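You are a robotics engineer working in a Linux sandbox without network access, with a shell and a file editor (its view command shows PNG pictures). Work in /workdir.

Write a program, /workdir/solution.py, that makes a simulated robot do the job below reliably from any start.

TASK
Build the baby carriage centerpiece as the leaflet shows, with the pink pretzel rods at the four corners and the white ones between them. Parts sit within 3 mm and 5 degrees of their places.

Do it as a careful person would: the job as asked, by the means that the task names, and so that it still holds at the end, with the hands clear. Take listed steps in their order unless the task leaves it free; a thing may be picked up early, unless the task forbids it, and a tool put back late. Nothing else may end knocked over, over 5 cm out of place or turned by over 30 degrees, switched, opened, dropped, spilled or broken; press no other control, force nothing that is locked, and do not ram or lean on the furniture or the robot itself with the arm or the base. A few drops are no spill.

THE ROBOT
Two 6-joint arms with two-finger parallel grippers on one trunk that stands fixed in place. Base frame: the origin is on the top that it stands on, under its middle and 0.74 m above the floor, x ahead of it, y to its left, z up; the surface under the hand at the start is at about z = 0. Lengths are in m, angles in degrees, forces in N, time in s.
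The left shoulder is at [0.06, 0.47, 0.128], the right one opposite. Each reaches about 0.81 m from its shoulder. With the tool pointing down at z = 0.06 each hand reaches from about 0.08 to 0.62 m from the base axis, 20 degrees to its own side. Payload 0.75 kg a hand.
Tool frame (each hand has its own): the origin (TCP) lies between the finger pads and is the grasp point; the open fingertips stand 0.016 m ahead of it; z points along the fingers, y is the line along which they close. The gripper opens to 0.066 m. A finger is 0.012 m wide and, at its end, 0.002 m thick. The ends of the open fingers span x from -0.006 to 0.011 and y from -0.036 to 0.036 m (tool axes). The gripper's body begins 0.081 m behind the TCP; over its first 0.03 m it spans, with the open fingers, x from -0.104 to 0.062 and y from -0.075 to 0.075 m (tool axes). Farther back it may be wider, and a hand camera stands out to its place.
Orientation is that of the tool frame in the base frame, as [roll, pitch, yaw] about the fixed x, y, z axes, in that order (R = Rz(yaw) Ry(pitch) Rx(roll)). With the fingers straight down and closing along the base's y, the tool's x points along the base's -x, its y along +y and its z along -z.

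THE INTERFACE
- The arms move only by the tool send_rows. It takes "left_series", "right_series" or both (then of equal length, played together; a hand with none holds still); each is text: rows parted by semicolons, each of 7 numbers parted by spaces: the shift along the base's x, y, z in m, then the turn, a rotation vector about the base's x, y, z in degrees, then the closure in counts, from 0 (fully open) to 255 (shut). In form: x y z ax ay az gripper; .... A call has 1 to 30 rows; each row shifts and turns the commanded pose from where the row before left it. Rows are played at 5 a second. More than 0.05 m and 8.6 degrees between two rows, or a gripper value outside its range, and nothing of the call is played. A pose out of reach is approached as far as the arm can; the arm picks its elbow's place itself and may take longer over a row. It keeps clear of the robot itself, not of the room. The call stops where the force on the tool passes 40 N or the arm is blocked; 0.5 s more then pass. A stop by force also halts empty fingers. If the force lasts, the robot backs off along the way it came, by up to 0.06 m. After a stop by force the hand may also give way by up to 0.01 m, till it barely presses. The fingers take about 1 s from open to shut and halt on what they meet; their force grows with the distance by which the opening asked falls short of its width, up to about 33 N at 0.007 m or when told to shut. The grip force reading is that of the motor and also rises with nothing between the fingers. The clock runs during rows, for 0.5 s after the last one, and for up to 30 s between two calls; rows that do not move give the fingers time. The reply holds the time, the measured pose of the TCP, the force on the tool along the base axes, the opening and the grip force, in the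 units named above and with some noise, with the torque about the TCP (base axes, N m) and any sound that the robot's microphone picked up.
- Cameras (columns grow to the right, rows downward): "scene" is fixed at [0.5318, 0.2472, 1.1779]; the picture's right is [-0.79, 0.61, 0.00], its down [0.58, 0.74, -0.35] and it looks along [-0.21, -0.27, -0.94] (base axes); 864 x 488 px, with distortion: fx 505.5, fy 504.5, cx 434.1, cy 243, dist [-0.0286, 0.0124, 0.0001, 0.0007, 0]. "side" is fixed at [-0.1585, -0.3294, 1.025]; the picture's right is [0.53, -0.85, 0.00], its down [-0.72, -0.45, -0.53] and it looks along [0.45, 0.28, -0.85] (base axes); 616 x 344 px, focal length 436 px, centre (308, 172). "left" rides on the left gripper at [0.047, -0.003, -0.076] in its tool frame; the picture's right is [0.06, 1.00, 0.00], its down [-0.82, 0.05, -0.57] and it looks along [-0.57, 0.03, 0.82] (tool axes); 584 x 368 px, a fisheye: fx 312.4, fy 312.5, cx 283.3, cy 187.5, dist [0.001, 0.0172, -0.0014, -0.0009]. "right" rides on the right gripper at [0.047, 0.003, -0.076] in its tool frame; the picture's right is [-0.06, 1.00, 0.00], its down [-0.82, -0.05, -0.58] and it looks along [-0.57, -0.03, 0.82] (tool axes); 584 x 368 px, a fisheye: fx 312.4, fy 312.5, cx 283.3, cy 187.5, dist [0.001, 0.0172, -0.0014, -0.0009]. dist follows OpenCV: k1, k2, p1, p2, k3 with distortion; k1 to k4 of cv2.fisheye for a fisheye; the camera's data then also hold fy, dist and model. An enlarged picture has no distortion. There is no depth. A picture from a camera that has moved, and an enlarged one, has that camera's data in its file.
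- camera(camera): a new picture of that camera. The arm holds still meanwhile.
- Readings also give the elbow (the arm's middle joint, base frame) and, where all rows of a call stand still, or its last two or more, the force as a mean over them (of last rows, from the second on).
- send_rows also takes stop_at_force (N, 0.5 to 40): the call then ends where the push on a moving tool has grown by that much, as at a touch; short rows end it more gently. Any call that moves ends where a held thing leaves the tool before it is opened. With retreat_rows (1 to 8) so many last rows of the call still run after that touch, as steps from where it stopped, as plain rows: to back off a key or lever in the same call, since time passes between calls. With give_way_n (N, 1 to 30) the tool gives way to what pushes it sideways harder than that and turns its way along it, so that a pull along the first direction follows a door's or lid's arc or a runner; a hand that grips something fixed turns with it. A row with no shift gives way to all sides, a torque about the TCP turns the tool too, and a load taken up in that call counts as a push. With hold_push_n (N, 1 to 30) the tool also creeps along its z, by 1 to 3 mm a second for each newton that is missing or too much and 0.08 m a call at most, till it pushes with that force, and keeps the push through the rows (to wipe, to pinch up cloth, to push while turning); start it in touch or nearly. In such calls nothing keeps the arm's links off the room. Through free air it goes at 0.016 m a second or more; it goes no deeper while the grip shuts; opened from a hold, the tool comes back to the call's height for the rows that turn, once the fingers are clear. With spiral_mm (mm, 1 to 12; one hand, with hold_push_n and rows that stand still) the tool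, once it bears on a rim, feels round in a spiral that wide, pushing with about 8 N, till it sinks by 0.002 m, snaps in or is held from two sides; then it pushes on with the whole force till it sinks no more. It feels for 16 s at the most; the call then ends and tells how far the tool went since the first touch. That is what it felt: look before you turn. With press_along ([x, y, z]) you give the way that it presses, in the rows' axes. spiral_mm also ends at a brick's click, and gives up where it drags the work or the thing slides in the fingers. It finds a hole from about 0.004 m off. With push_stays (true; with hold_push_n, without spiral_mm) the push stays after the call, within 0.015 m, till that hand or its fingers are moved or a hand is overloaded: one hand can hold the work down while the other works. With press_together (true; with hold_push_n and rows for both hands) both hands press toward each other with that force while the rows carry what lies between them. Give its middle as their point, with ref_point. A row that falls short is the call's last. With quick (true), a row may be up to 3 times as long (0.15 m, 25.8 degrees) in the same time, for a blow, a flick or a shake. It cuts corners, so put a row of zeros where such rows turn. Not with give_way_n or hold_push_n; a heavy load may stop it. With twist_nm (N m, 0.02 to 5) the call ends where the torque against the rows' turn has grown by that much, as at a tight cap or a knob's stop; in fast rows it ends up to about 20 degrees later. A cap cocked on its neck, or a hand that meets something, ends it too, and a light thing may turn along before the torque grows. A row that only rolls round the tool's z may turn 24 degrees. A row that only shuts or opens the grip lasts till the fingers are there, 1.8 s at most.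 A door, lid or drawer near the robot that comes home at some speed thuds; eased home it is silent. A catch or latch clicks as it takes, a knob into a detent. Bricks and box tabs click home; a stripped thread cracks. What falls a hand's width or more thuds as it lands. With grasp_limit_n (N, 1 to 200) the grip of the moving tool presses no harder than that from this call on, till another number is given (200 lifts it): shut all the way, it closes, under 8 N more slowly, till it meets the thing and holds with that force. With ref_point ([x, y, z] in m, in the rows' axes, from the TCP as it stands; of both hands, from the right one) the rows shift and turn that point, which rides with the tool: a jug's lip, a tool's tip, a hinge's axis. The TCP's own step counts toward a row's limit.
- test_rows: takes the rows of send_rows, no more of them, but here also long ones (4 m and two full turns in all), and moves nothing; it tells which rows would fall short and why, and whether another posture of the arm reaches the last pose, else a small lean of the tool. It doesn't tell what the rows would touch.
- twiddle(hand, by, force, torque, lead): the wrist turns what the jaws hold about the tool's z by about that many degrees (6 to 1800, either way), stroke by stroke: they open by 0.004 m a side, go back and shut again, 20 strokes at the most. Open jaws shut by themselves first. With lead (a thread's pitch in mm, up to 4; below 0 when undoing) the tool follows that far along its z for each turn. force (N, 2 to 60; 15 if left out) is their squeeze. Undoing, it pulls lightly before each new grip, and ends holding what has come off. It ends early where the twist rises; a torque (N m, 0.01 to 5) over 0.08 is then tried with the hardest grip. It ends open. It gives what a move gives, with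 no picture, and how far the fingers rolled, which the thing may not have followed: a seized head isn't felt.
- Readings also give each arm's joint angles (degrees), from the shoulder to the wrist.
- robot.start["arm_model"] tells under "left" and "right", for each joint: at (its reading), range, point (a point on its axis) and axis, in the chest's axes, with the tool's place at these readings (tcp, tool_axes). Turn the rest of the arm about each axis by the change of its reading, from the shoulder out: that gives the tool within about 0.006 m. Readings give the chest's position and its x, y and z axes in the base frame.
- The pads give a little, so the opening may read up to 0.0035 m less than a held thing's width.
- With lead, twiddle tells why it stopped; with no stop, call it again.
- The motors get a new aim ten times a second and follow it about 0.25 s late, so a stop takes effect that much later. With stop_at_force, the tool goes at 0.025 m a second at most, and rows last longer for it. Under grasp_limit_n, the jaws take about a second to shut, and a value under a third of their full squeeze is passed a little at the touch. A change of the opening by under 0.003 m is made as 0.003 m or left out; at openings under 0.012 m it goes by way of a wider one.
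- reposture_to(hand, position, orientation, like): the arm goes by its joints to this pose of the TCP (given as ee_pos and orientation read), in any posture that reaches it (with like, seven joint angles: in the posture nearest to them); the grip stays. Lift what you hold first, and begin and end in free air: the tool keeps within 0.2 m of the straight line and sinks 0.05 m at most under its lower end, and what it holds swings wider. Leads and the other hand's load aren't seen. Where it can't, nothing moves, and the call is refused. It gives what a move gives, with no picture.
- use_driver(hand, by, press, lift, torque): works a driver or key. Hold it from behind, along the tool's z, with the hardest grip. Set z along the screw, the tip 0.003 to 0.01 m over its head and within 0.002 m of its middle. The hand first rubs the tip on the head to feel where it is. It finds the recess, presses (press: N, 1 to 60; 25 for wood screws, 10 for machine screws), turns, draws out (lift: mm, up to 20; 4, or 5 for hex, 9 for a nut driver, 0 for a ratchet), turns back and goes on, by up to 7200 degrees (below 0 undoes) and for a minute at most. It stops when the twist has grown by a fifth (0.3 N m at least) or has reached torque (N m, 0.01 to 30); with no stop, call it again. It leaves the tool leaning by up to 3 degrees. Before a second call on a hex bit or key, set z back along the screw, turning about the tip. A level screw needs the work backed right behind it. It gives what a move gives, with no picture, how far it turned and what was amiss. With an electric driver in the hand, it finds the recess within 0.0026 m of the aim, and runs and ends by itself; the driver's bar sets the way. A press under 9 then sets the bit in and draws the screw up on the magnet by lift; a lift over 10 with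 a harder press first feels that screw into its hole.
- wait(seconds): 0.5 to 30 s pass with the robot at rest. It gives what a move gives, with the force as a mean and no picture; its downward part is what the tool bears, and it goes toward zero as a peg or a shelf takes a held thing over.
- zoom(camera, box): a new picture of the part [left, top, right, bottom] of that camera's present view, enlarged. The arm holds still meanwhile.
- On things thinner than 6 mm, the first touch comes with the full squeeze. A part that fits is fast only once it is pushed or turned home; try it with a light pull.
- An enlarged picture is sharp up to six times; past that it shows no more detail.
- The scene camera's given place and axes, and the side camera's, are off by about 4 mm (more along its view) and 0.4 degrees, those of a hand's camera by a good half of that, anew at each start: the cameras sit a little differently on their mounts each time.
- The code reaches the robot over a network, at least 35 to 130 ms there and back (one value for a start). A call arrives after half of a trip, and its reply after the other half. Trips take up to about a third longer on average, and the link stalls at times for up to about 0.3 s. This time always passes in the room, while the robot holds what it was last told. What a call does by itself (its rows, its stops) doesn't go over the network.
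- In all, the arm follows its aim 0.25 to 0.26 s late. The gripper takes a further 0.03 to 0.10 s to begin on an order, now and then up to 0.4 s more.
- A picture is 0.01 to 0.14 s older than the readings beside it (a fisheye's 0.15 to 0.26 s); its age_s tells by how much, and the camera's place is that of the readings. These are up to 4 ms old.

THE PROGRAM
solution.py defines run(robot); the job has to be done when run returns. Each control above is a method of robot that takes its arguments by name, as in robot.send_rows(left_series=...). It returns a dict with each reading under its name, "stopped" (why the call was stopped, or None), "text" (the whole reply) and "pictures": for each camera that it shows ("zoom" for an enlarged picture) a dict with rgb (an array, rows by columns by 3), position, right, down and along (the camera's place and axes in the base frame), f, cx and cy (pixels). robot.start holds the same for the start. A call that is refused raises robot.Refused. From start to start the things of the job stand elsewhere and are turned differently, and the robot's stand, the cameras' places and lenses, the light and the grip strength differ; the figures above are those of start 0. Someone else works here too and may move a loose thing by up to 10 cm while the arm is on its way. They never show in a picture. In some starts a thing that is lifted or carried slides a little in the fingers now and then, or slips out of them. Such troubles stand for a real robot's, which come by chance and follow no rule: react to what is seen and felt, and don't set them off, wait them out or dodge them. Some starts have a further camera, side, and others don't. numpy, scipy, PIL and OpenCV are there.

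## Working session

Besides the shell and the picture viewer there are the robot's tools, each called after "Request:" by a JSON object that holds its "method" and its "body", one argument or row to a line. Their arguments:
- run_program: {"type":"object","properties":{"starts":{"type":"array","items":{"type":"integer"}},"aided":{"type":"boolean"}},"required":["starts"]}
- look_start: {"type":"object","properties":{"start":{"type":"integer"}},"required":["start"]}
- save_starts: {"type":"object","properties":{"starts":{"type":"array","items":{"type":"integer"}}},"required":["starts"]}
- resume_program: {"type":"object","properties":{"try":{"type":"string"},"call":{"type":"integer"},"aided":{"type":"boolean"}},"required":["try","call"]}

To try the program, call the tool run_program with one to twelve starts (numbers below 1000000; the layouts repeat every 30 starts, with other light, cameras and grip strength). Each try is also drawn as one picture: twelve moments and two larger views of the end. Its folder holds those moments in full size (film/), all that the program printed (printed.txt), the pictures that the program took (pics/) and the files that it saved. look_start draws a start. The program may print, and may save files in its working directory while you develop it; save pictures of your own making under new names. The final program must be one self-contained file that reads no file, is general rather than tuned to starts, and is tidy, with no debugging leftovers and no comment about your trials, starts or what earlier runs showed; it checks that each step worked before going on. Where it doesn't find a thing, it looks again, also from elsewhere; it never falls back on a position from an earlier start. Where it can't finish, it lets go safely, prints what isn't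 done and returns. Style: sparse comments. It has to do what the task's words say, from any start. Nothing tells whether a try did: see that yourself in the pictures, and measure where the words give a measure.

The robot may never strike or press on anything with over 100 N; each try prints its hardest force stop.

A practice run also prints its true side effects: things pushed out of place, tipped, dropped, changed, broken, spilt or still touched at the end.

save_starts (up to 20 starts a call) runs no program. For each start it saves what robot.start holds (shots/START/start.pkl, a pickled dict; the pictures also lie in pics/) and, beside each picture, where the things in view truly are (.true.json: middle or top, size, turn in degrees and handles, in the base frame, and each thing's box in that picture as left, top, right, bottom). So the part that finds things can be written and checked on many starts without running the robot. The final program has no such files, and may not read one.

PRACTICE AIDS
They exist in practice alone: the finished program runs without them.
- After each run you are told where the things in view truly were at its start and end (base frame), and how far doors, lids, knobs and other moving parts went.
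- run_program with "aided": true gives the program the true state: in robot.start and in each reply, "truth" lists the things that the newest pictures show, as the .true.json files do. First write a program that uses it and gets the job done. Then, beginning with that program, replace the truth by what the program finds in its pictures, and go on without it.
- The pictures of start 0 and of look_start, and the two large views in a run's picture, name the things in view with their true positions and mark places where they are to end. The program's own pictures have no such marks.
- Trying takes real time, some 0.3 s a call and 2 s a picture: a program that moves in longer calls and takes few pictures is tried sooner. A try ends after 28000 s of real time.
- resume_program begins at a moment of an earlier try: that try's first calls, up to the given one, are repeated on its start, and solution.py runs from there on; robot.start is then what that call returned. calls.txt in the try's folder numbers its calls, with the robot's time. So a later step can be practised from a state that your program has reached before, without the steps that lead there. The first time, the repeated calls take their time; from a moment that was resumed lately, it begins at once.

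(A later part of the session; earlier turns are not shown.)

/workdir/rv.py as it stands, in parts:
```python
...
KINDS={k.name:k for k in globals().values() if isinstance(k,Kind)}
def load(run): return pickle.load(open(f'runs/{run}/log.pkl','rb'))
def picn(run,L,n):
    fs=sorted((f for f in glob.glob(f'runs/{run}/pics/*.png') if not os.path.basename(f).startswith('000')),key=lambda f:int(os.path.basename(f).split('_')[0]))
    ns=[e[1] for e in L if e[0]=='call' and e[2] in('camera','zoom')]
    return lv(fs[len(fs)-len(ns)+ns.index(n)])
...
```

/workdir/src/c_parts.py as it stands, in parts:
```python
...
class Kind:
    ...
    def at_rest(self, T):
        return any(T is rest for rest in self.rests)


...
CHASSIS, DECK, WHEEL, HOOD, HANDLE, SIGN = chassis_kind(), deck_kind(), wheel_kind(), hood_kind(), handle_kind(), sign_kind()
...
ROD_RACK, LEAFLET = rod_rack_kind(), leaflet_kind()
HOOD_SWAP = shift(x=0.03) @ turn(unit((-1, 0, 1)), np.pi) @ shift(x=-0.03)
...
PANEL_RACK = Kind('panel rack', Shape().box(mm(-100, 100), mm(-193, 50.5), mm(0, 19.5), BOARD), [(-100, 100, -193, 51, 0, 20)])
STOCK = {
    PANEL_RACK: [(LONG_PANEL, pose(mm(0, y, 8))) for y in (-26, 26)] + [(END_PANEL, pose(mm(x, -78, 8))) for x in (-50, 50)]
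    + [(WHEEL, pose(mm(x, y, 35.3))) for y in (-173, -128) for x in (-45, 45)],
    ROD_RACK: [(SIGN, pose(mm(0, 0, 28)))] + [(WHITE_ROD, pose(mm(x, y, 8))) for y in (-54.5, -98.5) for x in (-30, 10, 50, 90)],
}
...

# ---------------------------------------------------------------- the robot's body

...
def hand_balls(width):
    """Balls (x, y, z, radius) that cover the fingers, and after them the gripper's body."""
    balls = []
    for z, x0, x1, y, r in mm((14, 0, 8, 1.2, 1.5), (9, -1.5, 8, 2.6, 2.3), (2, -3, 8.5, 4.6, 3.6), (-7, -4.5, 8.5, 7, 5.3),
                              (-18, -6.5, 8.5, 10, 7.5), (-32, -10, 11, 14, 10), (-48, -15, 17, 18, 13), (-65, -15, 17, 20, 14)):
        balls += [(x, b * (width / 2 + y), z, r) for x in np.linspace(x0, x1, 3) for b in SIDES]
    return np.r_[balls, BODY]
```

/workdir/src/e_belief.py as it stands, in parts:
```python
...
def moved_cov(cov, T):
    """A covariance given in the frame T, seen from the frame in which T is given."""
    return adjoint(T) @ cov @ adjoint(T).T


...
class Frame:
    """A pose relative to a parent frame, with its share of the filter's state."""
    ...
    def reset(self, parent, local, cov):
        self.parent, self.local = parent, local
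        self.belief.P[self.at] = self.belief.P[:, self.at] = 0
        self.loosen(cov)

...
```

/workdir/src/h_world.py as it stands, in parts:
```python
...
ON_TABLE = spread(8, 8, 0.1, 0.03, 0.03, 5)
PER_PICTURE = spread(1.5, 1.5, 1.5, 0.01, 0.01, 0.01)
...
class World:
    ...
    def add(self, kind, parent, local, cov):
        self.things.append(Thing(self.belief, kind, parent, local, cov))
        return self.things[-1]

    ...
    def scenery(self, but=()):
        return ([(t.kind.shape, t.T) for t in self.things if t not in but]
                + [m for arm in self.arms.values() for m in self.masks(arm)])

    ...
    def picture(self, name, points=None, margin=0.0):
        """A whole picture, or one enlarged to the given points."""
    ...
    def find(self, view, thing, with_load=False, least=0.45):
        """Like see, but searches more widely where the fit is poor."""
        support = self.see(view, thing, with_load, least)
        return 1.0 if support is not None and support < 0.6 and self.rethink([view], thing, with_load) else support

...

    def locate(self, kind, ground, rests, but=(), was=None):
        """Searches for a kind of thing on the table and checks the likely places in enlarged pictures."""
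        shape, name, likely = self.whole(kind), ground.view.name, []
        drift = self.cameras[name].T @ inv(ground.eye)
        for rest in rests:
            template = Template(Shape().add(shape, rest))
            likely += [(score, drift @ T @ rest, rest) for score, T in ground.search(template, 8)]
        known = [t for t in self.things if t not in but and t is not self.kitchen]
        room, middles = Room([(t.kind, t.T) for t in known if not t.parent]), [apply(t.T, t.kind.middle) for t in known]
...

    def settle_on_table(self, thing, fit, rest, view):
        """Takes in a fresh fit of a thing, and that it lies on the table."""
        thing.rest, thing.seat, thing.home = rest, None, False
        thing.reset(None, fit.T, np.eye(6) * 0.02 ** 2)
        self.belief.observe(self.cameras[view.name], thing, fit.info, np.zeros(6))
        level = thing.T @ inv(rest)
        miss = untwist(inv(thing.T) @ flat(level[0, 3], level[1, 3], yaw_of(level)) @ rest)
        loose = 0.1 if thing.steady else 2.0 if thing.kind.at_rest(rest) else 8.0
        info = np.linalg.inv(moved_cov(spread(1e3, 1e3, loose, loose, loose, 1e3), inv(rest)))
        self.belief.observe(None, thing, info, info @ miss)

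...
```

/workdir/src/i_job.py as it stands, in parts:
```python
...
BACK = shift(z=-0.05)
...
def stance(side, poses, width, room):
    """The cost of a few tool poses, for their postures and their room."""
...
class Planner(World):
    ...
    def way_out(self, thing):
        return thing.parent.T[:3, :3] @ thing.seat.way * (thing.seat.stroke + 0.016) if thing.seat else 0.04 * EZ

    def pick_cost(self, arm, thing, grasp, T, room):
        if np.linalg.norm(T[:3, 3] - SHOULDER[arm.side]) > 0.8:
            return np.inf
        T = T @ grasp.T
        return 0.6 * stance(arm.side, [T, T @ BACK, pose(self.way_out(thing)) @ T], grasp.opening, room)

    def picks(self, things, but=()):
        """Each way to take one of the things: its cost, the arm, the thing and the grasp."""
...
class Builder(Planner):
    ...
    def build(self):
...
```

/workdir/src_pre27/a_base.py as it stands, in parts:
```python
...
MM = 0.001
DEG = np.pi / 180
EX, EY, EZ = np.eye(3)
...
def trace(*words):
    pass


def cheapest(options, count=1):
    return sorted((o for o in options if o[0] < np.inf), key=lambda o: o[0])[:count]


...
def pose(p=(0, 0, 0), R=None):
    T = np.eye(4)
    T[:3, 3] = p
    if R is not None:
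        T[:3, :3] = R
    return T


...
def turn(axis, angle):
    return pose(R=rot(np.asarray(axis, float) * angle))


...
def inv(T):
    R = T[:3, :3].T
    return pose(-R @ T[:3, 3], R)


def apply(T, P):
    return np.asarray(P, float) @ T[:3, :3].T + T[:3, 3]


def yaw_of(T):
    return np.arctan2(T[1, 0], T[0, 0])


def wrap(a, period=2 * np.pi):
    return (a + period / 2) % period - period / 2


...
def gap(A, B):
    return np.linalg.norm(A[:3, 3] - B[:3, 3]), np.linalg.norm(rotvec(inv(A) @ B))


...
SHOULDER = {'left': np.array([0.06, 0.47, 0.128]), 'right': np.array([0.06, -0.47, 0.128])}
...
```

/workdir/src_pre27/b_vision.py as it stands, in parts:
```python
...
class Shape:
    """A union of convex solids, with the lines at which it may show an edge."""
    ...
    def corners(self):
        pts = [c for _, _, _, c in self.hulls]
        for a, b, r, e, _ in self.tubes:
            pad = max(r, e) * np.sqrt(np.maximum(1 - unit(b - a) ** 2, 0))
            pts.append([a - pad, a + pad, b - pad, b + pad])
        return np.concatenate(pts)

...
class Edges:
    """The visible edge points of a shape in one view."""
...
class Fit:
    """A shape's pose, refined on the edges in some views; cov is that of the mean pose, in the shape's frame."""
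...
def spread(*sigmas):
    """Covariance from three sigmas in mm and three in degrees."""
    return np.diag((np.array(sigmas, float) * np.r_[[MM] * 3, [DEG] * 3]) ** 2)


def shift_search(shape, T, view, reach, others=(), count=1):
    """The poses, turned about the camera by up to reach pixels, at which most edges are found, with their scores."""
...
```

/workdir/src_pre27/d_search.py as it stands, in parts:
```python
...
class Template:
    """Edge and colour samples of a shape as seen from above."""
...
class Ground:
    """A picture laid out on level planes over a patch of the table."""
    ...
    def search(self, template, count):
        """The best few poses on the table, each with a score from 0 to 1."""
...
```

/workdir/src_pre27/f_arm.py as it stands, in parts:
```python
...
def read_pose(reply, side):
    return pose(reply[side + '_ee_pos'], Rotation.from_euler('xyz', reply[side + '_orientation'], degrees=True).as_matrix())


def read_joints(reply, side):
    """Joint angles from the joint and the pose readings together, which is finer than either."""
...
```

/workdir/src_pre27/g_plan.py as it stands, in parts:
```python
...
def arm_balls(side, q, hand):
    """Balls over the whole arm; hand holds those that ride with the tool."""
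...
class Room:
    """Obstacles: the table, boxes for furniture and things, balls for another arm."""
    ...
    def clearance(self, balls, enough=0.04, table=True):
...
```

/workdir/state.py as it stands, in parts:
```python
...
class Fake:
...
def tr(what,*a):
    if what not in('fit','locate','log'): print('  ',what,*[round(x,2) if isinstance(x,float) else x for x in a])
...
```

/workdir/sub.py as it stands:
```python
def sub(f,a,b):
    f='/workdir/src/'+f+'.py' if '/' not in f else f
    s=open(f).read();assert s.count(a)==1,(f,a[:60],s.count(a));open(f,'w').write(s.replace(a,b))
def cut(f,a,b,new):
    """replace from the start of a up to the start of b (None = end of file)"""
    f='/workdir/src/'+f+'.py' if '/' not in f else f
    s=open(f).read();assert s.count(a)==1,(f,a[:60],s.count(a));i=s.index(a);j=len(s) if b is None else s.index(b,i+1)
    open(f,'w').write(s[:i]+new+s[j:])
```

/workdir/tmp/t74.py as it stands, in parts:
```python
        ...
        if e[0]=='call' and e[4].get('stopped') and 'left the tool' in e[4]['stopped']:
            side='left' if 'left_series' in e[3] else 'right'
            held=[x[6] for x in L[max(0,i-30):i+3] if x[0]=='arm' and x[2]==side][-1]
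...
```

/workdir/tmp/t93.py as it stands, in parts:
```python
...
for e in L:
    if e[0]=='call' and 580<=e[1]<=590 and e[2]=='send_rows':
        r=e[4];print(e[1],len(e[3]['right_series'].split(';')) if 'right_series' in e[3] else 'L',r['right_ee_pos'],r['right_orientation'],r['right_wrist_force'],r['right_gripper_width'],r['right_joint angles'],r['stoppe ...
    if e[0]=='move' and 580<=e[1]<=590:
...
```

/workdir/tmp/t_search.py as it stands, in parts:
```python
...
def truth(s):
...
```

View /workdir/tmp/a.png

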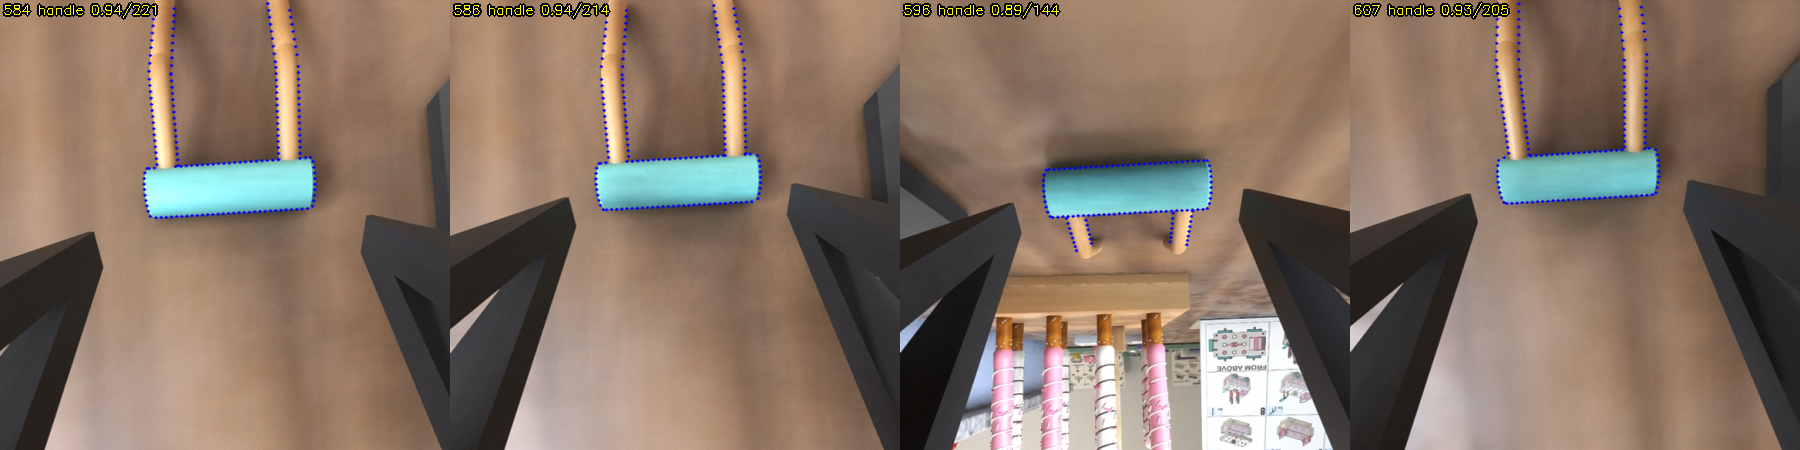

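```bash
cd /workdir && cat src/g_plan.py | sed -n 1,100p; cat > tmp/t94.py <<'E'
from rv import *
import re
for d in sorted(glob.glob('runs/02[014678]_*')):
    run=os.path.basename(d)
    if not os.path.exists(d+'/log.pkl'): continue
    L=load(run)
    for e in L:
        if e[0]=='call' and e[2]=='send_rows' and "robot's body" in e[4]['text']:
            side='left' if 'left_series' in e[3] else 'right';r=e[4]
            q=read_joints(r,side);b=arm_balls(side,q,hand_balls(r[side+'_gripper_width']))
            t=r['text'];i=t.find("robot's body")
            print(run,e[1],side,r[side+'_ee_pos'],r[side+'_orientation'],'clear',round(Room([]).clearance(b,0.2,False)/MM,1),repr(t[max(0,i-70):i+20]) if e[1] in(587,) else '')
E
./py tmp/t94.py
```

```text
# ---------------------------------------------------------------- planning

# The leaning mast, the things at the table's far side and the arms' bases, with the berth that the robot gives itself.
FURNITURE = mm(((-57, 57), (-57, 57), (0, 75)), ((740, 1200), (-600, 600), (0, 150)),
               *[((-0.28 * z - 55, -0.28 * z + 22), (-26, 26), (z, z + 120)) for z in range(0, 720, 120)],
               *[((-50, x), (b * 470 - y, b * 470 + y), (0, z)) for b in SIDES
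                 for x, y, z in ((170, 110, 25), (168, 50, 90), (145, 82, 90), (120, 62, 170))])


def posture_cost(q):
    if q is None or (q < Q_LOW + 4 * DEG).any() or (q > Q_HIGH - 4 * DEG).any() or q[2] < 40 * DEG or q[4] < 15 * DEG:
        return np.inf
    d = q / DEG
    over = np.array([(56 - d[2]) / 10, (d[2] - 150) / 15, (30 - d[4]) / 12, (d[4] - 112) / 8, (abs(d[3]) - 70) / 60,
                     (abs(d[5]) - 150) / 20, (-45 - d[1]) / 30])
    return (np.maximum(over, 0) ** 2).sum()


def arm_balls(side, q, hand):
    """Balls over the whole arm; hand holds those that ride with the tool."""
    frames = chain(side, q)
    elbow, wrist = frames[2][:3, 3], frames[4][:3, 3]
    links = [np.r_[elbow + s * (wrist - elbow), 0.045] for s in (0, 0.2, 0.4, 0.6, 0.8)]
    links += [np.r_[apply(frames[1], (0, y, UPPER)), 0.026] for y in (-0.02, 0.02)]
    return np.r_[np.c_[apply(frames[-1], hand[:, :3]), hand[:, 3]], links]


def carried(kind, in_hand):
    return np.c_[apply(in_hand, kind.points), np.zeros(len(kind.points))]


class Room:
    """Obstacles: the table, boxes for furniture and things, balls for another arm."""

    def __init__(self, things, balls=None):
        parts = [(FURNITURE, np.eye(4))] + [(kind.boxes, T) for kind, T in things]
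        self.R = np.concatenate([[T[:3, :3]] * len(boxes) for boxes, T in parts])
        self.centre = np.concatenate([apply(T, boxes.mean(2)) for boxes, T in parts])
        self.half = np.concatenate([np.ptp(boxes, axis=2) / 2 for boxes, _ in parts])
        self.extent = np.einsum('nij,nj->ni', np.abs(self.R), self.half)
        self.balls = balls

    def clearance(self, balls, enough=0.04, table=True):
        P, r = balls[:, :3], balls[:, 3]
        low, high = (P - r[:, None]).min(0) - enough, (P + r[:, None]).max(0) + enough
        least = min(enough, (P[:, 2] - r).min()) if table else enough
        near = ((self.centre + self.extent > low) & (self.centre - self.extent < high)).all(1)
        if near.any():
            d = np.abs((P - self.centre[near, None]) @ self.R[near]) - self.half[near, None]
            least = min(least, (np.sqrt((np.maximum(d, 0) ** 2).sum(2)) + np.minimum(d.max(2), 0) - r).min())
        if self.balls is not None:
            least = min(least, (cdist(P, self.balls[:, :3]) - r[:, None] - self.balls[:, 3]).min())
        return least


def span(steps):
    return np.linalg.norm(steps * (1, 1, 1, 0.4, 0.4, 0.2), axis=1)


def joint_line(side, a, b, step=0.02):
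    """Postures from a (left out) to b, about one step of the hand apart."""
    sweep = np.abs(b - a) @ (0.45, 0.45, 0.35, 0.2, 0.2, 0.15)
    return [a + s * (b - a) for s in np.linspace(0, 1, int(sweep / step) + 2)[1:]]


def tool_line(side, q, goal, step=0.01):
    """Postures along the straight line to a tool pose, or None if it leaves the arm's reach."""
    start, path = fk(side, q), [q]
    distance, angle = gap(start, goal)
    for s in np.linspace(0, 1, int(max(distance, angle * 0.15) / step) + 2)[1:]:
        q = ik(side, blend(start, goal, s), path[-1])
        if q is None or (q < Q_LOW).any() or (q > Q_HIGH).any() or q[2] < 28 * DEG:
            return None
        path.append(q)
    return path[1:]


class Router:
    """Finds a free path in joint space; near its ends it may be as tight as they are."""

    def __init__(self, side, hand, room):
        self.side, self.hand, self.room, self.chance = side, hand, room, np.random.default_rng(0)

    def free(self, q):
        return self.room.clearance(arm_balls(self.side, q, self.hand))

    def fits(self, q, ends, margin):
        return self.free(q) > min([margin] + [least + 0.08 * np.abs(q - end).max() for end, least in ends])

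    def passable(self, corners, ends, margin):
        line = [q for a, b in zip(corners, corners[1:]) for q in joint_line(self.side, a, b, 0.012)]
        return all(self.fits(line[i], ends, margin) for i in sorted(range(len(line)), key=lambda i: (i % 8 != 3, i % 2)))

    def ladders(self, end, ways):
        """Straight ways out from a posture, each with its cost and the room at its top."""
        found = []
        for way in ways:
            rungs, least = [end], self.free(end)
024_start97 523 left [0.1667, -0.0637, 0.0445] [179.4, -40.3, -39.0] clear -18.6 
024_start97 528 left [0.1666, -0.0637, 0.0441] [179.6, -40.3, -39.2] clear -18.6 
024_start97 533 left [0.1664, -0.0637, 0.044] [179.7, -40.2, -39.3] clear -18.8 
024_start97 538 left [0.1661, -0.064, 0.0441] [179.6, -40.1, -39.1] clear -19.2 
024_start97 543 left [0.1661, -0.0642, 0.0441] [179.6, -40.1, -39.1] clear -19.2 
024_start97 548 left [0.166, -0.0642, 0.0438] [179.6, -40.1, -39.1] clear -19.3 
024_start97 553 left [0.166, -0.0644, 0.0438] [179.6, -40.1, -39.1] clear -19.4 
024_start97 558 left [0.166, -0.0644, 0.0438] [179.7, -40.1, -39.1] clear -19.4 
024_start97 563 left [0.166, -0.0645, 0.0438] [179.7, -40.1, -39.1] clear -19.4 
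024_start97 566 left [0.166, -0.0646, 0.0438] [179.7, -40.1, -39.1] clear -19.4 
024_start97 574 left [0.1658, -0.0649, 0.0439] [179.7, -40.2, -39.1] clear -19.6 
024_start97 582 left [0.1657, -0.065, 0.0439] [179.7, -40.2, -39.2] clear -19.7 
024_start97 590 left [0.1657, -0.0651, 0.0439] [179.8, -40.2, -39.2] clear -19.7 
024_start97 598 left [0.1657, -0.0651, 0.0439] [179.8, -40.2, -39.2] clear -19.7 
024_start97 606 left [0.1657, -0.0652, 0.0439] [179.8, -40.2, -39.3] clear -19.6 
024_start97 614 left [0.1657, -0.0652, 0.0439] [179.8, -40.2, -39.3] clear -19.6 
024_start97 622 left [0.1657, -0.0652, 0.0439] [179.8, -40.2, -39.3] clear -19.6 
024_start97 630 left [0.1657, -0.0652, 0.0439] [179.8, -40.2, -39.3] clear -19.6 
024_start97 638 left [0.1657, -0.0652, 0.0439] [179.8, -40.2, -39.3] clear -19.6 
024_start97 641 left [0.1657, -0.0652, 0.0439] [179.8, -40.2, -39.3] clear -19.6 
024_start97 644 left [0.1657, -0.0652, 0.0439] [179.8, -40.2, -39.3] clear -19.6 
024_start97 647 left [0.1657, -0.0652, 0.0439] [179.8, -40.2, -39.3] clear -19.6 
024_start97 650 left [0.1657, -0.0652, 0.0439] [179.8, -40.2, -39.3] clear -19.6 
024_start97 653 left [0.1657, -0.0652, 0.0439] [179.8, -40.2, -39.3] clear -19.6 
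024_start97 656 left [0.1657, -0.0652, 0.0439] [179.8, -40.2, -39.3] clear -19.6 
024_start97 659 left [0.1657, -0.0652, 0.0439] [179.8, -40.2, -39.3] clear -19.6 
024_start97 662 left [0.1657, -0.0652, 0.0439] [179.8, -40.2, -39.3] clear -19.6 
024_start97 665 left [0.1657, -0.0652, 0.0439] [179.8, -40.2, -39.3] clear -19.6 
024_start97 668 left [0.1657, -0.0652, 0.0439] [179.8, -40.2, -39.3] clear -19.6 
024_start97 671 left [0.1657, -0.0652, 0.0439] [179.8, -40.2, -39.3] clear -19.6 
024_start97 674 left [0.1657, -0.0652, 0.0439] [179.8, -40.2, -39.3] clear -19.6 
024_start97 677 left [0.1657, -0.0652, 0.0439] [179.8, -40.2, -39.3] clear -19.6 
024_start97 680 left [0.1657, -0.0652, 0.0439] [179.8, -40.2, -39.3] clear -19.6 
024_start97 683 left [0.1657, -0.0652, 0.0439] [179.8, -40.2, -39.3] clear -19.6 
024_start97 686 left [0.1657, -0.0652, 0.0439] [179.8, -40.2, -39.3] clear -19.6 
024_start97 689 left [0.1657, -0.0652, 0.0439] [179.8, -40.2, -39.3] clear -19.6 
026_start138 518 left [0.1493, 0.0106, 0.0389] [150.3, 30.9, 95.7] clear -10.5 
026_start138 523 left [0.1471, 0.0109, 0.0439] [150.0, 29.7, 96.8] clear -5.2 
028_start163 587 right [0.0439, -0.2895, 0.0263] [-175.7, -38.9, -3.4] clear 14.6 "pproached as far as the arm can: row 2 (row 2: the arm would meet the robot's body; short "
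028_start163 597 right [0.0474, -0.2891, 0.0312] [176.0, 38.5, 176.6] clear 18.1 
028_start163 610 right [0.0493, -0.2887, 0.0281] [-176.9, -27.0, -2.0] clear 19.4 
028_start163 624 right [0.0498, -0.2874, 0.0209] [174.5, 50.7, 176.2] clear 9.6 
028_start163 638 right [0.0622, -0.2819, 0.0247] [-176.1, -14.7, -5.6] clear 29.5 
```

```bash
cd /workdir && cat > tmp/t95.py <<'E'
from rv import *
P=[]
for d in sorted(glob.glob('runs/02[014678]_*')):
    run=os.path.basename(d)
    if not os.path.exists(d+'/log.pkl'): continue
    L=load(run)
    for e in L:
        if e[0]=='call' and e[2]=='send_rows':
            side='left' if 'left_series' in e[3] else 'right';r=e[4]
            p=np.array(r[side+'_ee_pos']);sh=np.array(SHOULDER[side])
            if p[2]<.07 and np.linalg.norm((p-sh)[:2])<.26:
                T=read_pose(r,side);w=r[side+'_gripper_width']
                tips=apply(T,np.array([[0.003,s*(w/2+.002),.016] for s in(-1,1)]))-sh*(1,1,0)
                t=tips[np.argmin(np.linalg.norm(tips[:,:2],axis=1))]
                P.append((round(np.linalg.norm(t[:2])/MM),(t/MM).round().tolist(),run,e[1],"robot's body" in r['text']))
P.sort()
seen={}
for p in P:
    k=(p[2],p[4]);seen[k]=seen.get(k,0)+1
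    if seen[k]<(6 if p[2]=='028_start163' else 2) and p[0]<200: print(*p)
E
./py tmp/t95.py
```

```text
136 [128.0, -47.0, 38.0] 021_start71 486 False
138 [131.0, -43.0, 38.0] 026_start131 547 False
145 [-8.0, 145.0, 19.0] 028_start163 585 False
146 [-15.0, 145.0, 43.0] 028_start163 604 False
146 [-8.0, 145.0, 15.0] 028_start163 620 False
146 [-8.0, 146.0, 20.0] 028_start163 595 False
146 [-5.0, 146.0, 22.0] 028_start163 606 False
146 [-4.0, 146.0, 14.0] 028_start163 587 True
147 [-6.0, 147.0, 15.0] 028_start163 597 True
147 [-1.0, 147.0, 14.0] 028_start163 610 True
149 [1.0, 149.0, 6.0] 028_start163 624 True
154 [6.0, 154.0, 8.0] 028_start163 638 True
154 [133.0, -78.0, 33.0] 021_start77 477 False
154 [136.0, -73.0, 33.0] 027_start137 516 False
156 [135.0, -79.0, 34.0] 024_start107 571 False
159 [156.0, 33.0, 38.0] 024_start103 551 False
161 [146.0, -68.0, 29.0] 024_start97 454 False
161 [147.0, -67.0, 29.0] 020_start67 459 False
161 [147.0, -67.0, 30.0] 027_start157 628 False
161 [149.0, -62.0, 32.0] 026_start127 424 False
161 [157.0, 33.0, 37.0] 021_start73 620 False
162 [159.0, 34.0, 38.0] 027_start133 645 False
168 [137.0, -97.0, 31.0] 021_start78 378 False
170 [136.0, -102.0, 24.0] 028_start154 386 False
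170 [139.0, -98.0, 30.0] 026_start138 381 False
171 [140.0, -98.0, 30.0] 027_start168 335 False
173 [137.0, -105.0, 24.0] 027_start124 403 False
174 [136.0, -108.0, 38.0] 026_start130 419 False
174 [138.0, -106.0, 24.0] 020_start64 412 False
174 [139.0, -106.0, 26.0] 024_start94 432 False
175 [137.0, -108.0, 34.0] 024_start100 387 False
175 [137.0, -108.0, 35.0] 027_start160 404 False
175 [138.0, -107.0, 35.0] 021_start70 425 False
177 [135.0, -114.0, 37.0] 027_start129 394 False
177 [136.0, -114.0, 36.0] 028_start159 386 False
179 [137.0, -115.0, 39.0] 020_start69 486 False
179 [138.0, -113.0, 40.0] 024_start99 364 False
180 [153.0, -95.0, 31.0] 020_start68 383 False
181 [126.0, -130.0, 40.0] 028_start152 412 False
181 [128.0, -129.0, 43.0] 021_start62 476 False
181 [129.0, -126.0, 34.0] 028_start166 418 False
181 [153.0, -97.0, 32.0] 026_start128 413 False
182 [132.0, -126.0, 34.0] 021_start76 403 False
183 [155.0, -98.0, 30.0] 028_start158 387 False
184 [128.0, -132.0, 40.0] 024_start92 425 False
184 [133.0, -127.0, 35.0] 027_start136 457 False
185 [131.0, -132.0, 43.0] 026_start122 420 False
188 [151.0, -112.0, 34.0] 020_start66 460 False
189 [152.0, -113.0, 34.0] 027_start126 494 False
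189 [152.0, -112.0, 33.0] 024_start96 542 False
189 [153.0, -112.0, 32.0] 028_start156 387 False
190 [64.0, -179.0, 49.0] 026_start123 298 False
190 [66.0, -179.0, 48.0] 021_start63 281 False
190 [114.0, -151.0, 51.0] 021_start72 434 False
193 [67.0, -181.0, 46.0] 028_start153 343 False
194 [162.0, -107.0, 35.0] 026_start121 537 False
195 [117.0, -156.0, 35.0] 026_start132 385 False
196 [164.0, -108.0, 34.0] 028_start151 397 False
197 [156.0, -121.0, 28.0] 020_start74 388 False
197 [161.0, -114.0, 34.0] 020_start61 474 False
197 [165.0, -108.0, 33.0] 024_start91 585 False
199 [157.0, -122.0, 26.0] 028_start164 430 False
199 [158.0, -121.0, 27.0] 024_start104 409 False
199 [158.0, -121.0, 27.0] 028_start134 417 False
```

```bash
cd /workdir && cp -r src src_pre29 && cat > tmp/e1.py <<'E'
from sub import *
cut('h_world','    def locate(self','    def settle_on_table','''    def candidates(self, kind, shape, ground, rests, but):
        """Vacant places where a picture suggests such a thing, the likeliest first; none where it would be all but hidden."""
        def vacant(T, rest):
            middle = apply(T, kind.middle)
            foot = np.r_[middle[:2], 0.01 if kind.at_rest(rest) else middle[2], 0]
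            return room.clearance(foot[None], table=False) > -0.009 and all(np.linalg.norm(middle - m) > 0.02 for m in middles)

        def share(T):
            shown, whole = (len(Edges(shape, T, lens, hiding, 2).P) for hiding in (self.scenery(but), ()))
            return shown / (whole + 10)

        lens, known = self.lenses[ground.view.name], [t for t in self.things if t not in but and t is not self.kitchen]
        room, middles = Room([(t.kind, t.T) for t in known if not t.parent]), [apply(t.T, t.kind.middle) for t in known]
        lens.T = self.cameras[ground.view.name].T
        found = [(score, lens.T @ inv(ground.eye) @ T @ rest, rest) for rest in rests
                 for score, T in ground.search(Template(Shape().add(shape, rest)), 12)]
        found = [(T, rest, share(T)) for _, T, rest in sorted(found, key=lambda c: -c[0]) if vacant(T, rest)]
        return [c for c in found if c[2] > 0.25]

    @staticmethod
    def fit_loosely(kind, shape, T, rest, view, others):
        """The best fit of a thing that lies roughly at a pose; a middling one is started afresh from round about."""
        lean = 0.6 if kind.at_rest(rest) else 6
        cov = moved_cov(spread(4, 4, 5, lean, lean, 4), pose(kind.middle, rest[:3, :3].T) if lean > 1 else inv(rest))
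        fits = [Fit(shape, Fit(shape, T, [view], cov, others, 5 * MM).T, [view], cov, others, 2.5 * MM)]
        if 0.28 < fits[0].support < 0.7:
            middle = pose(apply(T, kind.middle))
            pixels = 0.008 * view.f / gap(view.T, middle)[0]
            turned = [middle @ turn(EZ, a * DEG) @ inv(middle) @ T for a in range(-12, 13, 4)]
            starts = cheapest([(-score, S) for R in turned for score, S in shift_search(shape, R, view, pixels, others)], 2)
            fits += [Fit(shape, S, [view], cov, others, 2 * MM) for _, S in starts]
        return max(fits, key=lambda f: f.support)

    def locate(self, kind, ground, rests, but=(), was=None):
        """Searches for a kind of thing on the table and checks the likely places in enlarged pictures."""
        shape, others, best = self.whole(kind), self.scenery(but), (0.0, None)
        likely = self.candidates(kind, shape, ground, rests, but)
        for _ in range(4):
            if not likely or best[0] > 0.75:
                break
            view = self.picture(ground.view.name, apply(likely[0][0], shape.corners()), 0.025)
            here = [np.linalg.norm(apply(c[0], kind.middle) - apply(likely[0][0], kind.middle)) < 0.04 for c in likely]
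            guesses = [c for c, near in zip(likely, here) if near][:4]
            if kind is HOOD:
                # In glare it looks the same on its open face as on its floor, which is the likelier.
                guesses += [(T @ HOOD_SWAP, other, share) for T, rest, share in guesses if kind.at_rest(rest)
                            for other in kind.rests if other is not rest]
            for T, rest, share in guesses:
                fit = self.fit_loosely(kind, shape, T, rest, view, others)
                trace('locate', view, kind, fit, shape, others, share)
                doubts = 0.4 * max(0.55 - share, 0) + (0 if was is None else 0.02 * gap(was, fit.T)[1])
                merit = fit.support - doubts - 0.18 * (kind is HOOD and T[2, 2] < 0.5)
                if fit.count > 40 and merit > best[0]:
                    best = merit, (fit, rest, view)
            likely = [c for c, near in zip(likely, here) if not near]
        return best

''')
sub('i_job','''        T = T @ grasp.T
        return 0.6 * stance(arm.side, [T, T @ BACK, pose(self.way_out(thing)) @ T], grasp.opening, room)''',
'''        T = T @ grasp.T
        # The robot keeps its fingers off the table round the foot of an arm.
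        cramped = T[2, 3] < 0.03 and np.linalg.norm((T[:3, 3] - SHOULDER[arm.side])[:2]) < 0.215
        return 4 * cramped + 0.6 * stance(arm.side, [T, T @ BACK, pose(self.way_out(thing)) @ T], grasp.opening, room)''')
E
cat sub.py; ./py tmp/e1.py; cat dev.py; cat build.sh; grep -n "def cheapest" -A6 src/*.py; grep -n "def gap" -A4 src/*.py; cat tmp/fake.py | head -60
```

```text
def sub(f,a,b):
    f='/workdir/src/'+f+'.py' if '/' not in f else f
    s=open(f).read();assert s.count(a)==1,(f,a[:60],s.count(a));open(f,'w').write(s.replace(a,b))
def cut(f,a,b,new):
    """replace from the start of a up to the start of b (None = end of file)"""
    f='/workdir/src/'+f+'.py' if '/' not in f else f
    s=open(f).read();assert s.count(a)==1,(f,a[:60],s.count(a));i=s.index(a);j=len(s) if b is None else s.index(b,i+1)
    open(f,'w').write(s[:i]+new+s[j:])
import sys, json, glob, pickle, os
sys.path.insert(0,'/workdir')
import plt
from PIL import Image
def load_src(files=None):
    fs=sorted(glob.glob('/workdir/src/*.py')) if files is None else [glob.glob(f'/workdir/src/{f}_*.py')[0] for f in files]
    g={}
    for f in fs: exec(compile(open(f).read(),f,'exec'),g)
    return g
globals().update({k:v for k,v in load_src().items() if not k.startswith('__')})
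np.set_printoptions(precision=2,suppress=True,linewidth=220)
def lv(path):
    path=path.replace('.png','')
    d=json.load(open(path+'.json'));d['rgb']=np.array(Image.open(path+'.png').convert('RGB'))
    return View(d)
def pic(run,n): return lv(glob.glob(f'/workdir/runs/{run}/pics/{n:03d}_*.png')[0])
def draw(view,things,scale=1.0,others=(),step=4,crop=None):
    im=cv2.resize(view.rgb[:,:,::-1].copy(),None,fx=scale,fy=scale,interpolation=cv2.INTER_CUBIC)
    for k,(sh,T) in enumerate(things):
        if not (sh.lines or sh.outlines): continue
        e=Edges(sh,T,view,[t for j,t in enumerate(things) if j!=k]+list(others),step=step/scale)
        for p in e.uv: cv2.circle(im,tuple(int(v) for v in ((p+0.5)*scale-0.5)*16),14,[(255,0,0),(0,200,0),(0,0,255),(255,0,255),(0,255,255)][k%5],-1,cv2.LINE_AA,4)
    if crop: im=im[int(crop[1]*scale):int(crop[3]*scale),int(crop[0]*scale):int(crop[2]*scale)]
    return im
def back(view,uv,z=None,plane=None):
    xy=(np.atleast_2d(uv)-view.centre)/view.focal
    D=np.c_[xy,np.ones(len(xy))]@view.T[:3,:3].T;o=view.T[:3,3]
    n,d=(EZ,z) if plane is None else plane
    return o+D*((d-o@n)/(D@n))[:,None]
def rectify(view,T,x,y,res):
    X,Y=np.meshgrid(np.arange(x[0],x[1],res),np.arange(y[1],y[0],-res))
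    uv=view.pixels(apply(T,np.c_[X.ravel(),Y.ravel(),np.zeros(X.size)])).reshape(X.shape+(2,)).astype(np.float32)
    return cv2.remap(view.rgb[:,:,::-1].copy(),uv,None,cv2.INTER_CUBIC)
def grid(im,x,y,res,step=0.01):
    im=im.copy();ov=im.copy()
    for v in np.arange(np.ceil(x[0]/step),x[1]/step):
        u=int(round((v*step-x[0])/res));cv2.line(ov,(u,0),(u,im.shape[0]),(255,0,0));cv2.putText(im,f'{v*step*1000:.0f}',(u+1,10),0,0.33,(0,255,255))
    for v in np.arange(np.ceil(y[0]/step),y[1]/step):
        u=int(round((y[1]-v*step)/res));cv2.line(ov,(0,u),(im.shape[1],u),(255,0,0));cv2.putText(im,f'{v*step*1000:.0f}',(0,u-1),0,0.33,(0,255,255))
    return cv2.addWeighted(im,0.75,ov,0.25,0)
def show(T): return f'[{T[0,3]*1000:.1f} {T[1,3]*1000:.1f} {T[2,3]*1000:.1f}] rpy {Rotation.from_matrix(T[:3,:3]).as_euler("xyz",degrees=True)}'
#!/bin/bash
# ./build.sh [experiment file]: dev build; ./build.sh final: clean build
cd /workdir
if [ "$1" = final ]; then python3 finalize.py; else cat src/*.py tmp/devhead.py $1 > solution.py; fi
python3 -c "import ast;ast.parse(open('/workdir/solution.py').read())" && wc -l solution.py
src/a_base.py:26:def cheapest(options, count=1):
src/a_base.py-27-    return sorted((o for o in options if o[0] < np.inf), key=lambda o: o[0])[:count]
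src/a_base.py-28-
src/a_base.py-29-
src/a_base.py-30-# ---------------------------------------------------------------- poses
src/a_base.py-31-
src/a_base.py-32-def unit(v):
src/a_base.py:90:def gap(A, B):
src/a_base.py-91-    return np.linalg.norm(A[:3, 3] - B[:3, 3]), np.linalg.norm(rotvec(inv(A) @ B))
src/a_base.py-92-
src/a_base.py-93-
src/a_base.py-94-def blend(A, B, s):
"""kinematic dry run of the whole job"""
from dev import *
import dev, time
from t_search import truth
class Fake:
    class Refused(Exception): pass
    def __init__(s,n): s.start=pickle.load(open(f'shots/{n}/start.pkl','rb'))
def follow(s,path,free=True): s.q=np.array(path[-1])-s.offset; s.width=s.width if s.closure==255 else OPEN*(1-s.closure/255)
Arm.follow=follow; Arm.resync=lambda s:setattr(s,'astray',False)
def op(s,w): s.set_opening(w); s.width=min(w,OPEN)
Arm.open=op
def world(n):
    Builder.build.__globals__['trace']=lambda *a:0
    w=Builder(Fake(n));tr=truth(n)
    for k,T in tr.items():
        if k is HANDLE: T=T@pose(-apply(k.rests[0],k.middle)*(1,1,0))@k.rests[0]
        if k is HANDLE and n==13: T=flat(.211,-.434,97*DEG,.019)@turn(EY,93*DEG)@pose(-HANDLE.middle)
        t=w.add(k,None,T,ON_TABLE);t.rest=k.rests[0]
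        for p,S in STOCK.get(k,()): w.add(p,t,S,ON_TABLE)
    v=w.lenses['scene'];v.name='scene';w.survey_kitchen(v)
    for t in np.random.default_rng(n).permutation(w.all_of(WHITE_ROD))[:4]: t.kind=PINK_ROD
    for a in w.arms.values(): a.q=PARKED.copy()
    return w
def dry(n,verbose=False):
    w=world(n);t0=time.time();o=[]
    if len(w.things)<24: print(n,'incomplete',[t.kind.name for t in w.things if not t.parent]);return
    def tr(what,*a):
        if what=='shove': o.append(f'<{a[2][0]} {a[3][:4]} {a[0][0]:.2f},{a[0][1]:.2f},{a[1]:.0f}>')
        if what=='plan': o.append(f'{a[0][0]}{a[1][0]}{a[2]:.1f}')
        if what=='detour': o.append(f'[detour {a[0][:4]} {a[1]:.1f} {a[2]:.1f}]')
        if what=='TROUBLE':
            o.append('!'+a[0][-34:])
            if sum(x[0]=='!' for x in o)>2: raise KeyboardInterrupt
        if verbose and what in('vantage',): o.append(f'(h{a[3]:.1f})')
    Builder.build.__globals__['trace']=tr
    ci=w.close_in
    def close_in(arm,thing,grasp):
        def shut(l): arm.width=grasp.width;arm.closure=255;return arm.width
        arm.shut=shut;ci(arm,thing,grasp)
    w.close_in=close_in;w.picture=lambda *a:1;w.rethink=lambda *a,**k:False;w.see=lambda *a,**k:1.0;w.doubt=lambda *a:0;w.in_sight=lambda *a:np.zeros((9,3))
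    w.survey,w.calibrate_mount=lambda:0,lambda a:0
    try: w.build(); o.append('parked' if w.park_both() else 'NOPARK')
    except (Failed,KeyboardInterrupt) as e: o.append('FAILED')
    print(n,f'{time.time()-t0:.0f}s',*o,flush=True);return w
if __name__=='__main__':
    for n in map(int,sys.argv[1:]): dry(n)
```

```bash
cd /workdir && cat > tmp/t96.py <<'E'
"""replay the scene part of the survey on logged pictures"""
from state import *
from t_search import truth
import time
G=Builder.build.__globals__;G['trace']=lambda *a:0
def replay(run):
    L=load(run);n=int(run.split('start')[1])%30
    w=Builder(Fake(n));calls=[e for e in L if e[0]=='call' and e[2] in('camera','zoom') and e[3]['camera']=='scene' and e[1]<30]
    first=next(e[2] for e in L if e[0]=='locate')
    for s,a in first['arms'].items(): x=w.arms[s];x.q,x.offset,x.width,x.camera.local=a
    whole=picn(run,L,calls[0][1]);whole.name='scene';zs=[picn(run,L,e[1]) for e in calls[1:] if e[2]=='zoom']
    w.lenses['scene']=picn(run,L,calls[0][1]);w.cameras['scene']=Frame(w.belief,Frame(w.belief,None,whole.T,spread(4,4,7,.4,.4,.4)),np.eye(4),PER_PICTURE)
    def picture(name,points,margin):
        c=w.cameras[name];c.reset(c.parent,np.eye(4),PER_PICTURE)
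        for z in zs: z.T=c.T;z.name=name
        z=min(zs,key=lambda z:np.linalg.norm(z.pixels(points.mean(0))[0]-z.size/2)/z.f+abs(np.log(np.ptp(z.pixels(points),axis=0).max()/z.size[1]/.7))*.01)
        return z
    w.picture=picture;g=Ground(whole,(0,-.62),(.78,.55));tr=truth(n);o=[];t0=time.time()
    for kind in [LEAFLET,CHASSIS,PANEL_RACK,ROD_RACK,DECK,HOOD,HANDLE]:
        s,found=w.locate(kind,g,kind.rests)
        if s<.47: o.append(f'{kind.name[:5]} MISS {s:.2f}');continue
        t=w.add(kind,None,found[0].T,ON_TABLE)
        for p,T in STOCK.get(kind,()): w.add(p,t,T,spread(.6,.6,.3,2,2,1))
        w.settle_on_table(t,*found)
        e=''
        if kind in tr:
            d=np.linalg.norm((apply(t.T,kind.middle)-(tr[kind][:3,3] if kind is HANDLE else apply(tr[kind],kind.middle)))[:2])/MM
            a=abs(wrap(yaw_of(t.T@inv(t.rest))-yaw_of(tr[kind])))/DEG
            if kind is CHASSIS: a=min(a,180-a)
            if d>12 or a>6 or kind is HOOD and t.T[2,2]<.5: e=f'(!{d:.0f},{a:.0f})'
        o.append(f'{kind.name[:5]} {s:.2f}{e}')
    print(run,*o,f'{time.time()-t0:.0f}s',flush=True)
for r in sys.argv[1:]: replay(r)
E
(./py tmp/t96.py 028_start164 026_start121 027_start134 026_start130 024_start96 026_start138 027_start129 028_start152 > tmp/o1.txt 2>&1 &  ./py tmp/t96.py 027_start139 026_start122 024_start92 024_start90 027_start150 027_start126 027_start124 028_start158 > tmp/o2.txt 2>&1; wait); cat tmp/o1.txt tmp/o2.txt
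```

```text
028_start164 leafl 0.85 chass 0.83 panel 0.81 rod r 0.73(!13,0) deck 0.85(!13,0) hood MISS 0.43 handl 0.90 30s
026_start121 leafl 0.95 chass 0.83 panel 0.76 rod r 0.60 deck 0.92 hood 0.89 handl 0.87 31s
027_start134 leafl 0.91 chass 0.75 panel 0.78 rod r 0.63 deck 0.83 hood 0.51 handl 0.88 31s
026_start130 leafl 0.87 chass 0.83 panel 0.78 rod r 0.62 deck 0.90 hood 0.88 handl 0.88 30s
024_start96 leafl 0.90 chass 0.78 panel 0.76 rod r 0.63 deck 0.90 hood 0.82 handl 0.88 30s
026_start138 leafl 0.90 chass 0.81 panel 0.76 rod r 0.60 deck 0.90 hood 0.80 handl 0.91 32s
027_start129 leafl 0.86 chass 0.88 panel 0.76 rod r 0.64 deck 0.93 hood 0.91 handl 0.70(!13,3) 34s
028_start152 leafl 0.94 chass 0.89 panel 0.82 rod r 0.52 deck 0.94 hood 0.90 handl 0.90 30s
027_start139 leafl 0.88 chass 0.80 panel 0.77 rod r 0.62 deck 0.88 hood 0.93 handl 0.79 29s
026_start122 leafl 0.96 chass 0.87 panel 0.79 rod r 0.50 deck 0.93 hood 0.91 handl 0.90 31s
024_start92 leafl 0.98 chass 0.81 panel 0.77 rod r 0.55 deck 0.90 hood 0.89 handl 0.91 32s
024_start90 leafl 0.93 chass 0.87 panel 0.78 rod r 0.66 deck 0.91 hood 0.92 handl 0.94 30s
027_start150 leafl 0.92 chass 0.83 panel 0.83 rod r 0.75 deck 0.84 hood 0.90 handl 0.91 29s
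027_start126 leafl 1.00 chass 0.86 panel 0.81 rod r 0.68 deck 0.94 hood 0.76 handl 0.91 33s
027_start124 leafl 0.88 chass 0.83 panel 0.79 rod r 0.66 deck 0.91 hood 0.88 handl 0.89 29s
028_start158 leafl 0.87 chass 0.88 panel 0.80 rod r 0.63 deck 0.94 hood 0.93 handl 0.91 32s
```

```bash
cd /workdir; for r in 153 163; do echo == $r; grep -n -E "sign|nudge|TROUBLE" runs/028_start$r/trace.txt | grep -v -E "close in|rethink" | cut -c1-170 | tail -32; done
```

```text
== 153
31:64 118s TROUBLE the chassis is not where it was
109:247 380s TROUBLE the deck slipped out of the fingers
411:979 1618s plan sign right 0.69 [20.  0. 26.] tilt 45.0
414:991 1640s gripped sign 6.5 [-0.93 -0.68 -0.47  0.03 -0.03 -0.13]
495:1218 1828s inspect sign True [ 0.31  0.3  -0.01  2.14  1.2   0.17] 3.56 2.46 doubt 0.19
498:1221 1833s inspect sign True [ 0.38  0.42 -0.1   2.14  1.19  0.08] 3.49 2.45 doubt 0.18
501:1232 1858s nudge 1 [ 3.61 -5.37 -0.23] right 30.0
503:1241 1874s inspect sign True [-0.2   0.22 -0.33  0.53  2.39  0.6 ] 3.4 2.52 doubt 0.49
506:1245 1884s inspect sign True [-0.41  0.17 -0.14  0.49  2.44  0.61] 3.26 2.57 doubt 0.21
509:1259 1921s nudge 0 [ 6.08 -1.16 -0.32] right 15.0
510:1266 1932s inspect sign True [-0.32  0.08 -0.31  2.05  2.56  0.06] 4.57 3.28 doubt 0.36
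513:1271 1945s inspect sign True [-0.59  0.5  -0.38  2.18  2.51  0.08] 4.16 3.33 doubt 0.41
516:1280 1961s nudge 0 [ 6.23 -5.44 -0.63] right 30.0
517:1287 1972s inspect sign True [-0.84  0.12 -0.54  2.08 -0.03 -0.01] 3.09 2.08 doubt 0.2
519:1288 1972s inspect sign True [-0.89  0.12 -0.5   2.07 -0.02  0.04] 3.1 2.07 doubt 0.4
522:1296 1987s nudge 1 [-0.95 -5.49 -0.56] right 30.0
523:1303 1997s inspect sign True [-0.5   0.39 -0.8   2.15 -0.31  0.07] 2.96 2.18 doubt 0.23
526:1306 2004s inspect sign True [-0.59  0.25 -0.55  2.2  -0.29  0.  ] 3.18 2.21 doubt 0.17
529:1316 2021s nudge 1 [-1.38 -5.69 -0.65] right 30.0
530:1323 2032s inspect sign True [-0.45  0.42 -0.58  2.21 -0.31  0.09] 2.99 2.23 doubt 0.22
533:1326 2039s inspect sign True [-0.58  0.16 -0.34  2.17 -0.23 -0.03] 3.2 2.19 doubt 0.16
536:1335 2055s nudge 1 [-1.23 -5.72 -0.46] right 30.0
537:1342 2066s inspect sign True [-0.33 -0.49 -0.52 -2.04 -0.31  0.41] 2.65 2.1 doubt 0.2
545:1354 2085s inspect sign True [-0.3  -0.73  0.35 -2.64  0.2   0.23] 3.19 2.66 doubt 0.32
548:1358 2099s inspect sign True [-0.62 -0.75 -0.37 -2.32 -0.1   0.33] 2.8 2.34 doubt 0.24
563:1377 2099s touch up sign 0.05 -0.39 1.11
566:1388 2125s gripped sign 6.1 [ 0.46  0.11 -0.1   0.    0.07 -0.01]
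572:1400 2144s inspect sign True [-0.11 -0.25 -0.51 -0.4   0.42  0.1 ] 0.61 0.58 doubt 0.3
581:1415 2168s inspect sign True [-0.07 -0.36  0.06 -0.74  0.89  0.14] 1.45 1.16 doubt 0.33
== 163
225:613 1055s TROUBLE the right arm is held up
230:627 1078s TROUBLE the right arm is held up
235:641 1099s TROUBLE the right arm is held up
394:1036 1707s plan sign right 0.79 [20.  0. 26.] tilt 60.0
397:1047 1729s gripped sign 6.2 [ 0.53  0.29  0.41  0.06  0.22 -0.03]
419:1105 1799s inspect sign True [-0.76 -0.25 -0.55 -2.16  2.8  -0.14] 4.49 3.54 doubt 0.33
422:1108 1804s inspect sign True [-1.16 -1.26 -0.67 -2.44  3.01  0.13] 4.05 3.88 doubt 0.3
425:1118 1823s nudge 0 [ 6.92  5.34 -0.97] right 15.0
426:1125 1834s inspect sign True [-0.42 -0.31 -0.64 -2.12 -0.07  0.02] 2.89 2.13 doubt 0.23
429:1127 1834s inspect sign True [-0.5  -0.52 -0.44 -2.25 -0.01 -0.14] 2.87 2.26 doubt 0.22
432:1139 1860s nudge 1 [-0.54  5.6  -0.54] right 30.0
433:1146 1871s inspect sign True [-0.69 -0.39 -0.13 -2.19 -0.01 -0.17] 2.94 2.19 doubt 0.33
436:1151 1886s inspect sign True [-0.38 -0.92 -0.59 -2.55 -0.06 -0.01] 2.9 2.55 doubt 0.25
439:1162 1910s nudge 1 [-0.55  5.93 -0.69] right 30.0
440:1169 1922s inspect sign True [-0.68  0.19 -0.36  1.85 -0.13  0.11] 2.7 1.86 doubt 0.29
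443:1173 1934s inspect sign True [-0.39  0.56 -0.93  1.98 -0.12  0.01] 2.44 1.98 doubt 0.32
446:1182 1948s nudge 1 [-0.65 -4.82 -1.  ] right 30.0
447:1189 1960s inspect sign True [-0.42  0.2  -0.8   1.87 -0.07  0.06] 2.62 1.87 doubt 0.26
453:1200 1966s inspect sign True [-0.68  0.34 -0.61  2.04  0.08 -0.27] 2.74 2.05 doubt 0.18
456:1203 1974s inspect sign True [-1.06 -0.35 -0.52  1.81  0.2  -0.2 ] 3.12 1.83 doubt 0.15
469:1232 1997s nudge 1 [-0.25 -5.24 -0.62] right 30.0
470:1239 2008s inspect sign True [-0.56 -0.55 -0.56 -2.18  0.05 -0.17] 2.73 2.19 doubt 0.17
473:1242 2015s inspect sign True [-0.48 -0.34 -0.55 -2.15  0.03 -0.33] 2.88 2.18 doubt 0.16
476:1251 2032s nudge 1 [-0.38  5.44 -0.67] right 30.0
477:1258 2042s inspect sign True [-0.54  0.29 -0.62  2.03  0.07  0.  ] 2.76 2.04 doubt 0.19
480:1261 2048s inspect sign True [-0.47  0.58 -0.72  2.06  0.06  0.02] 2.51 2.06 doubt 0.23
486:1272 2054s inspect sign True [-0.72  0.17 -0.45  2.13  0.05 -0.25] 3.06 2.15 doubt 0.21
489:1275 2062s inspect sign True [-0.75 -0.02 -0.57  1.92  0.1  -0.24] 2.94 1.94 doubt 0.19
501:1294 2062s touch up sign 0.05 -0.65 0.71
504:1306 2090s gripped sign 6.4 [ 0.38  0.08  0.22  0.09 -0.06  0.19]
509:1317 2098s inspect sign True [-0.33 -0.11 -0.77 -0.15  0.1  -0.12] 0.22 0.22 doubt 0.29
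515:1328 2106s inspect sign True [-0.51 -0.18 -0.68 -0.1   0.09 -0.45] 0.38 0.47 doubt 0.19
```

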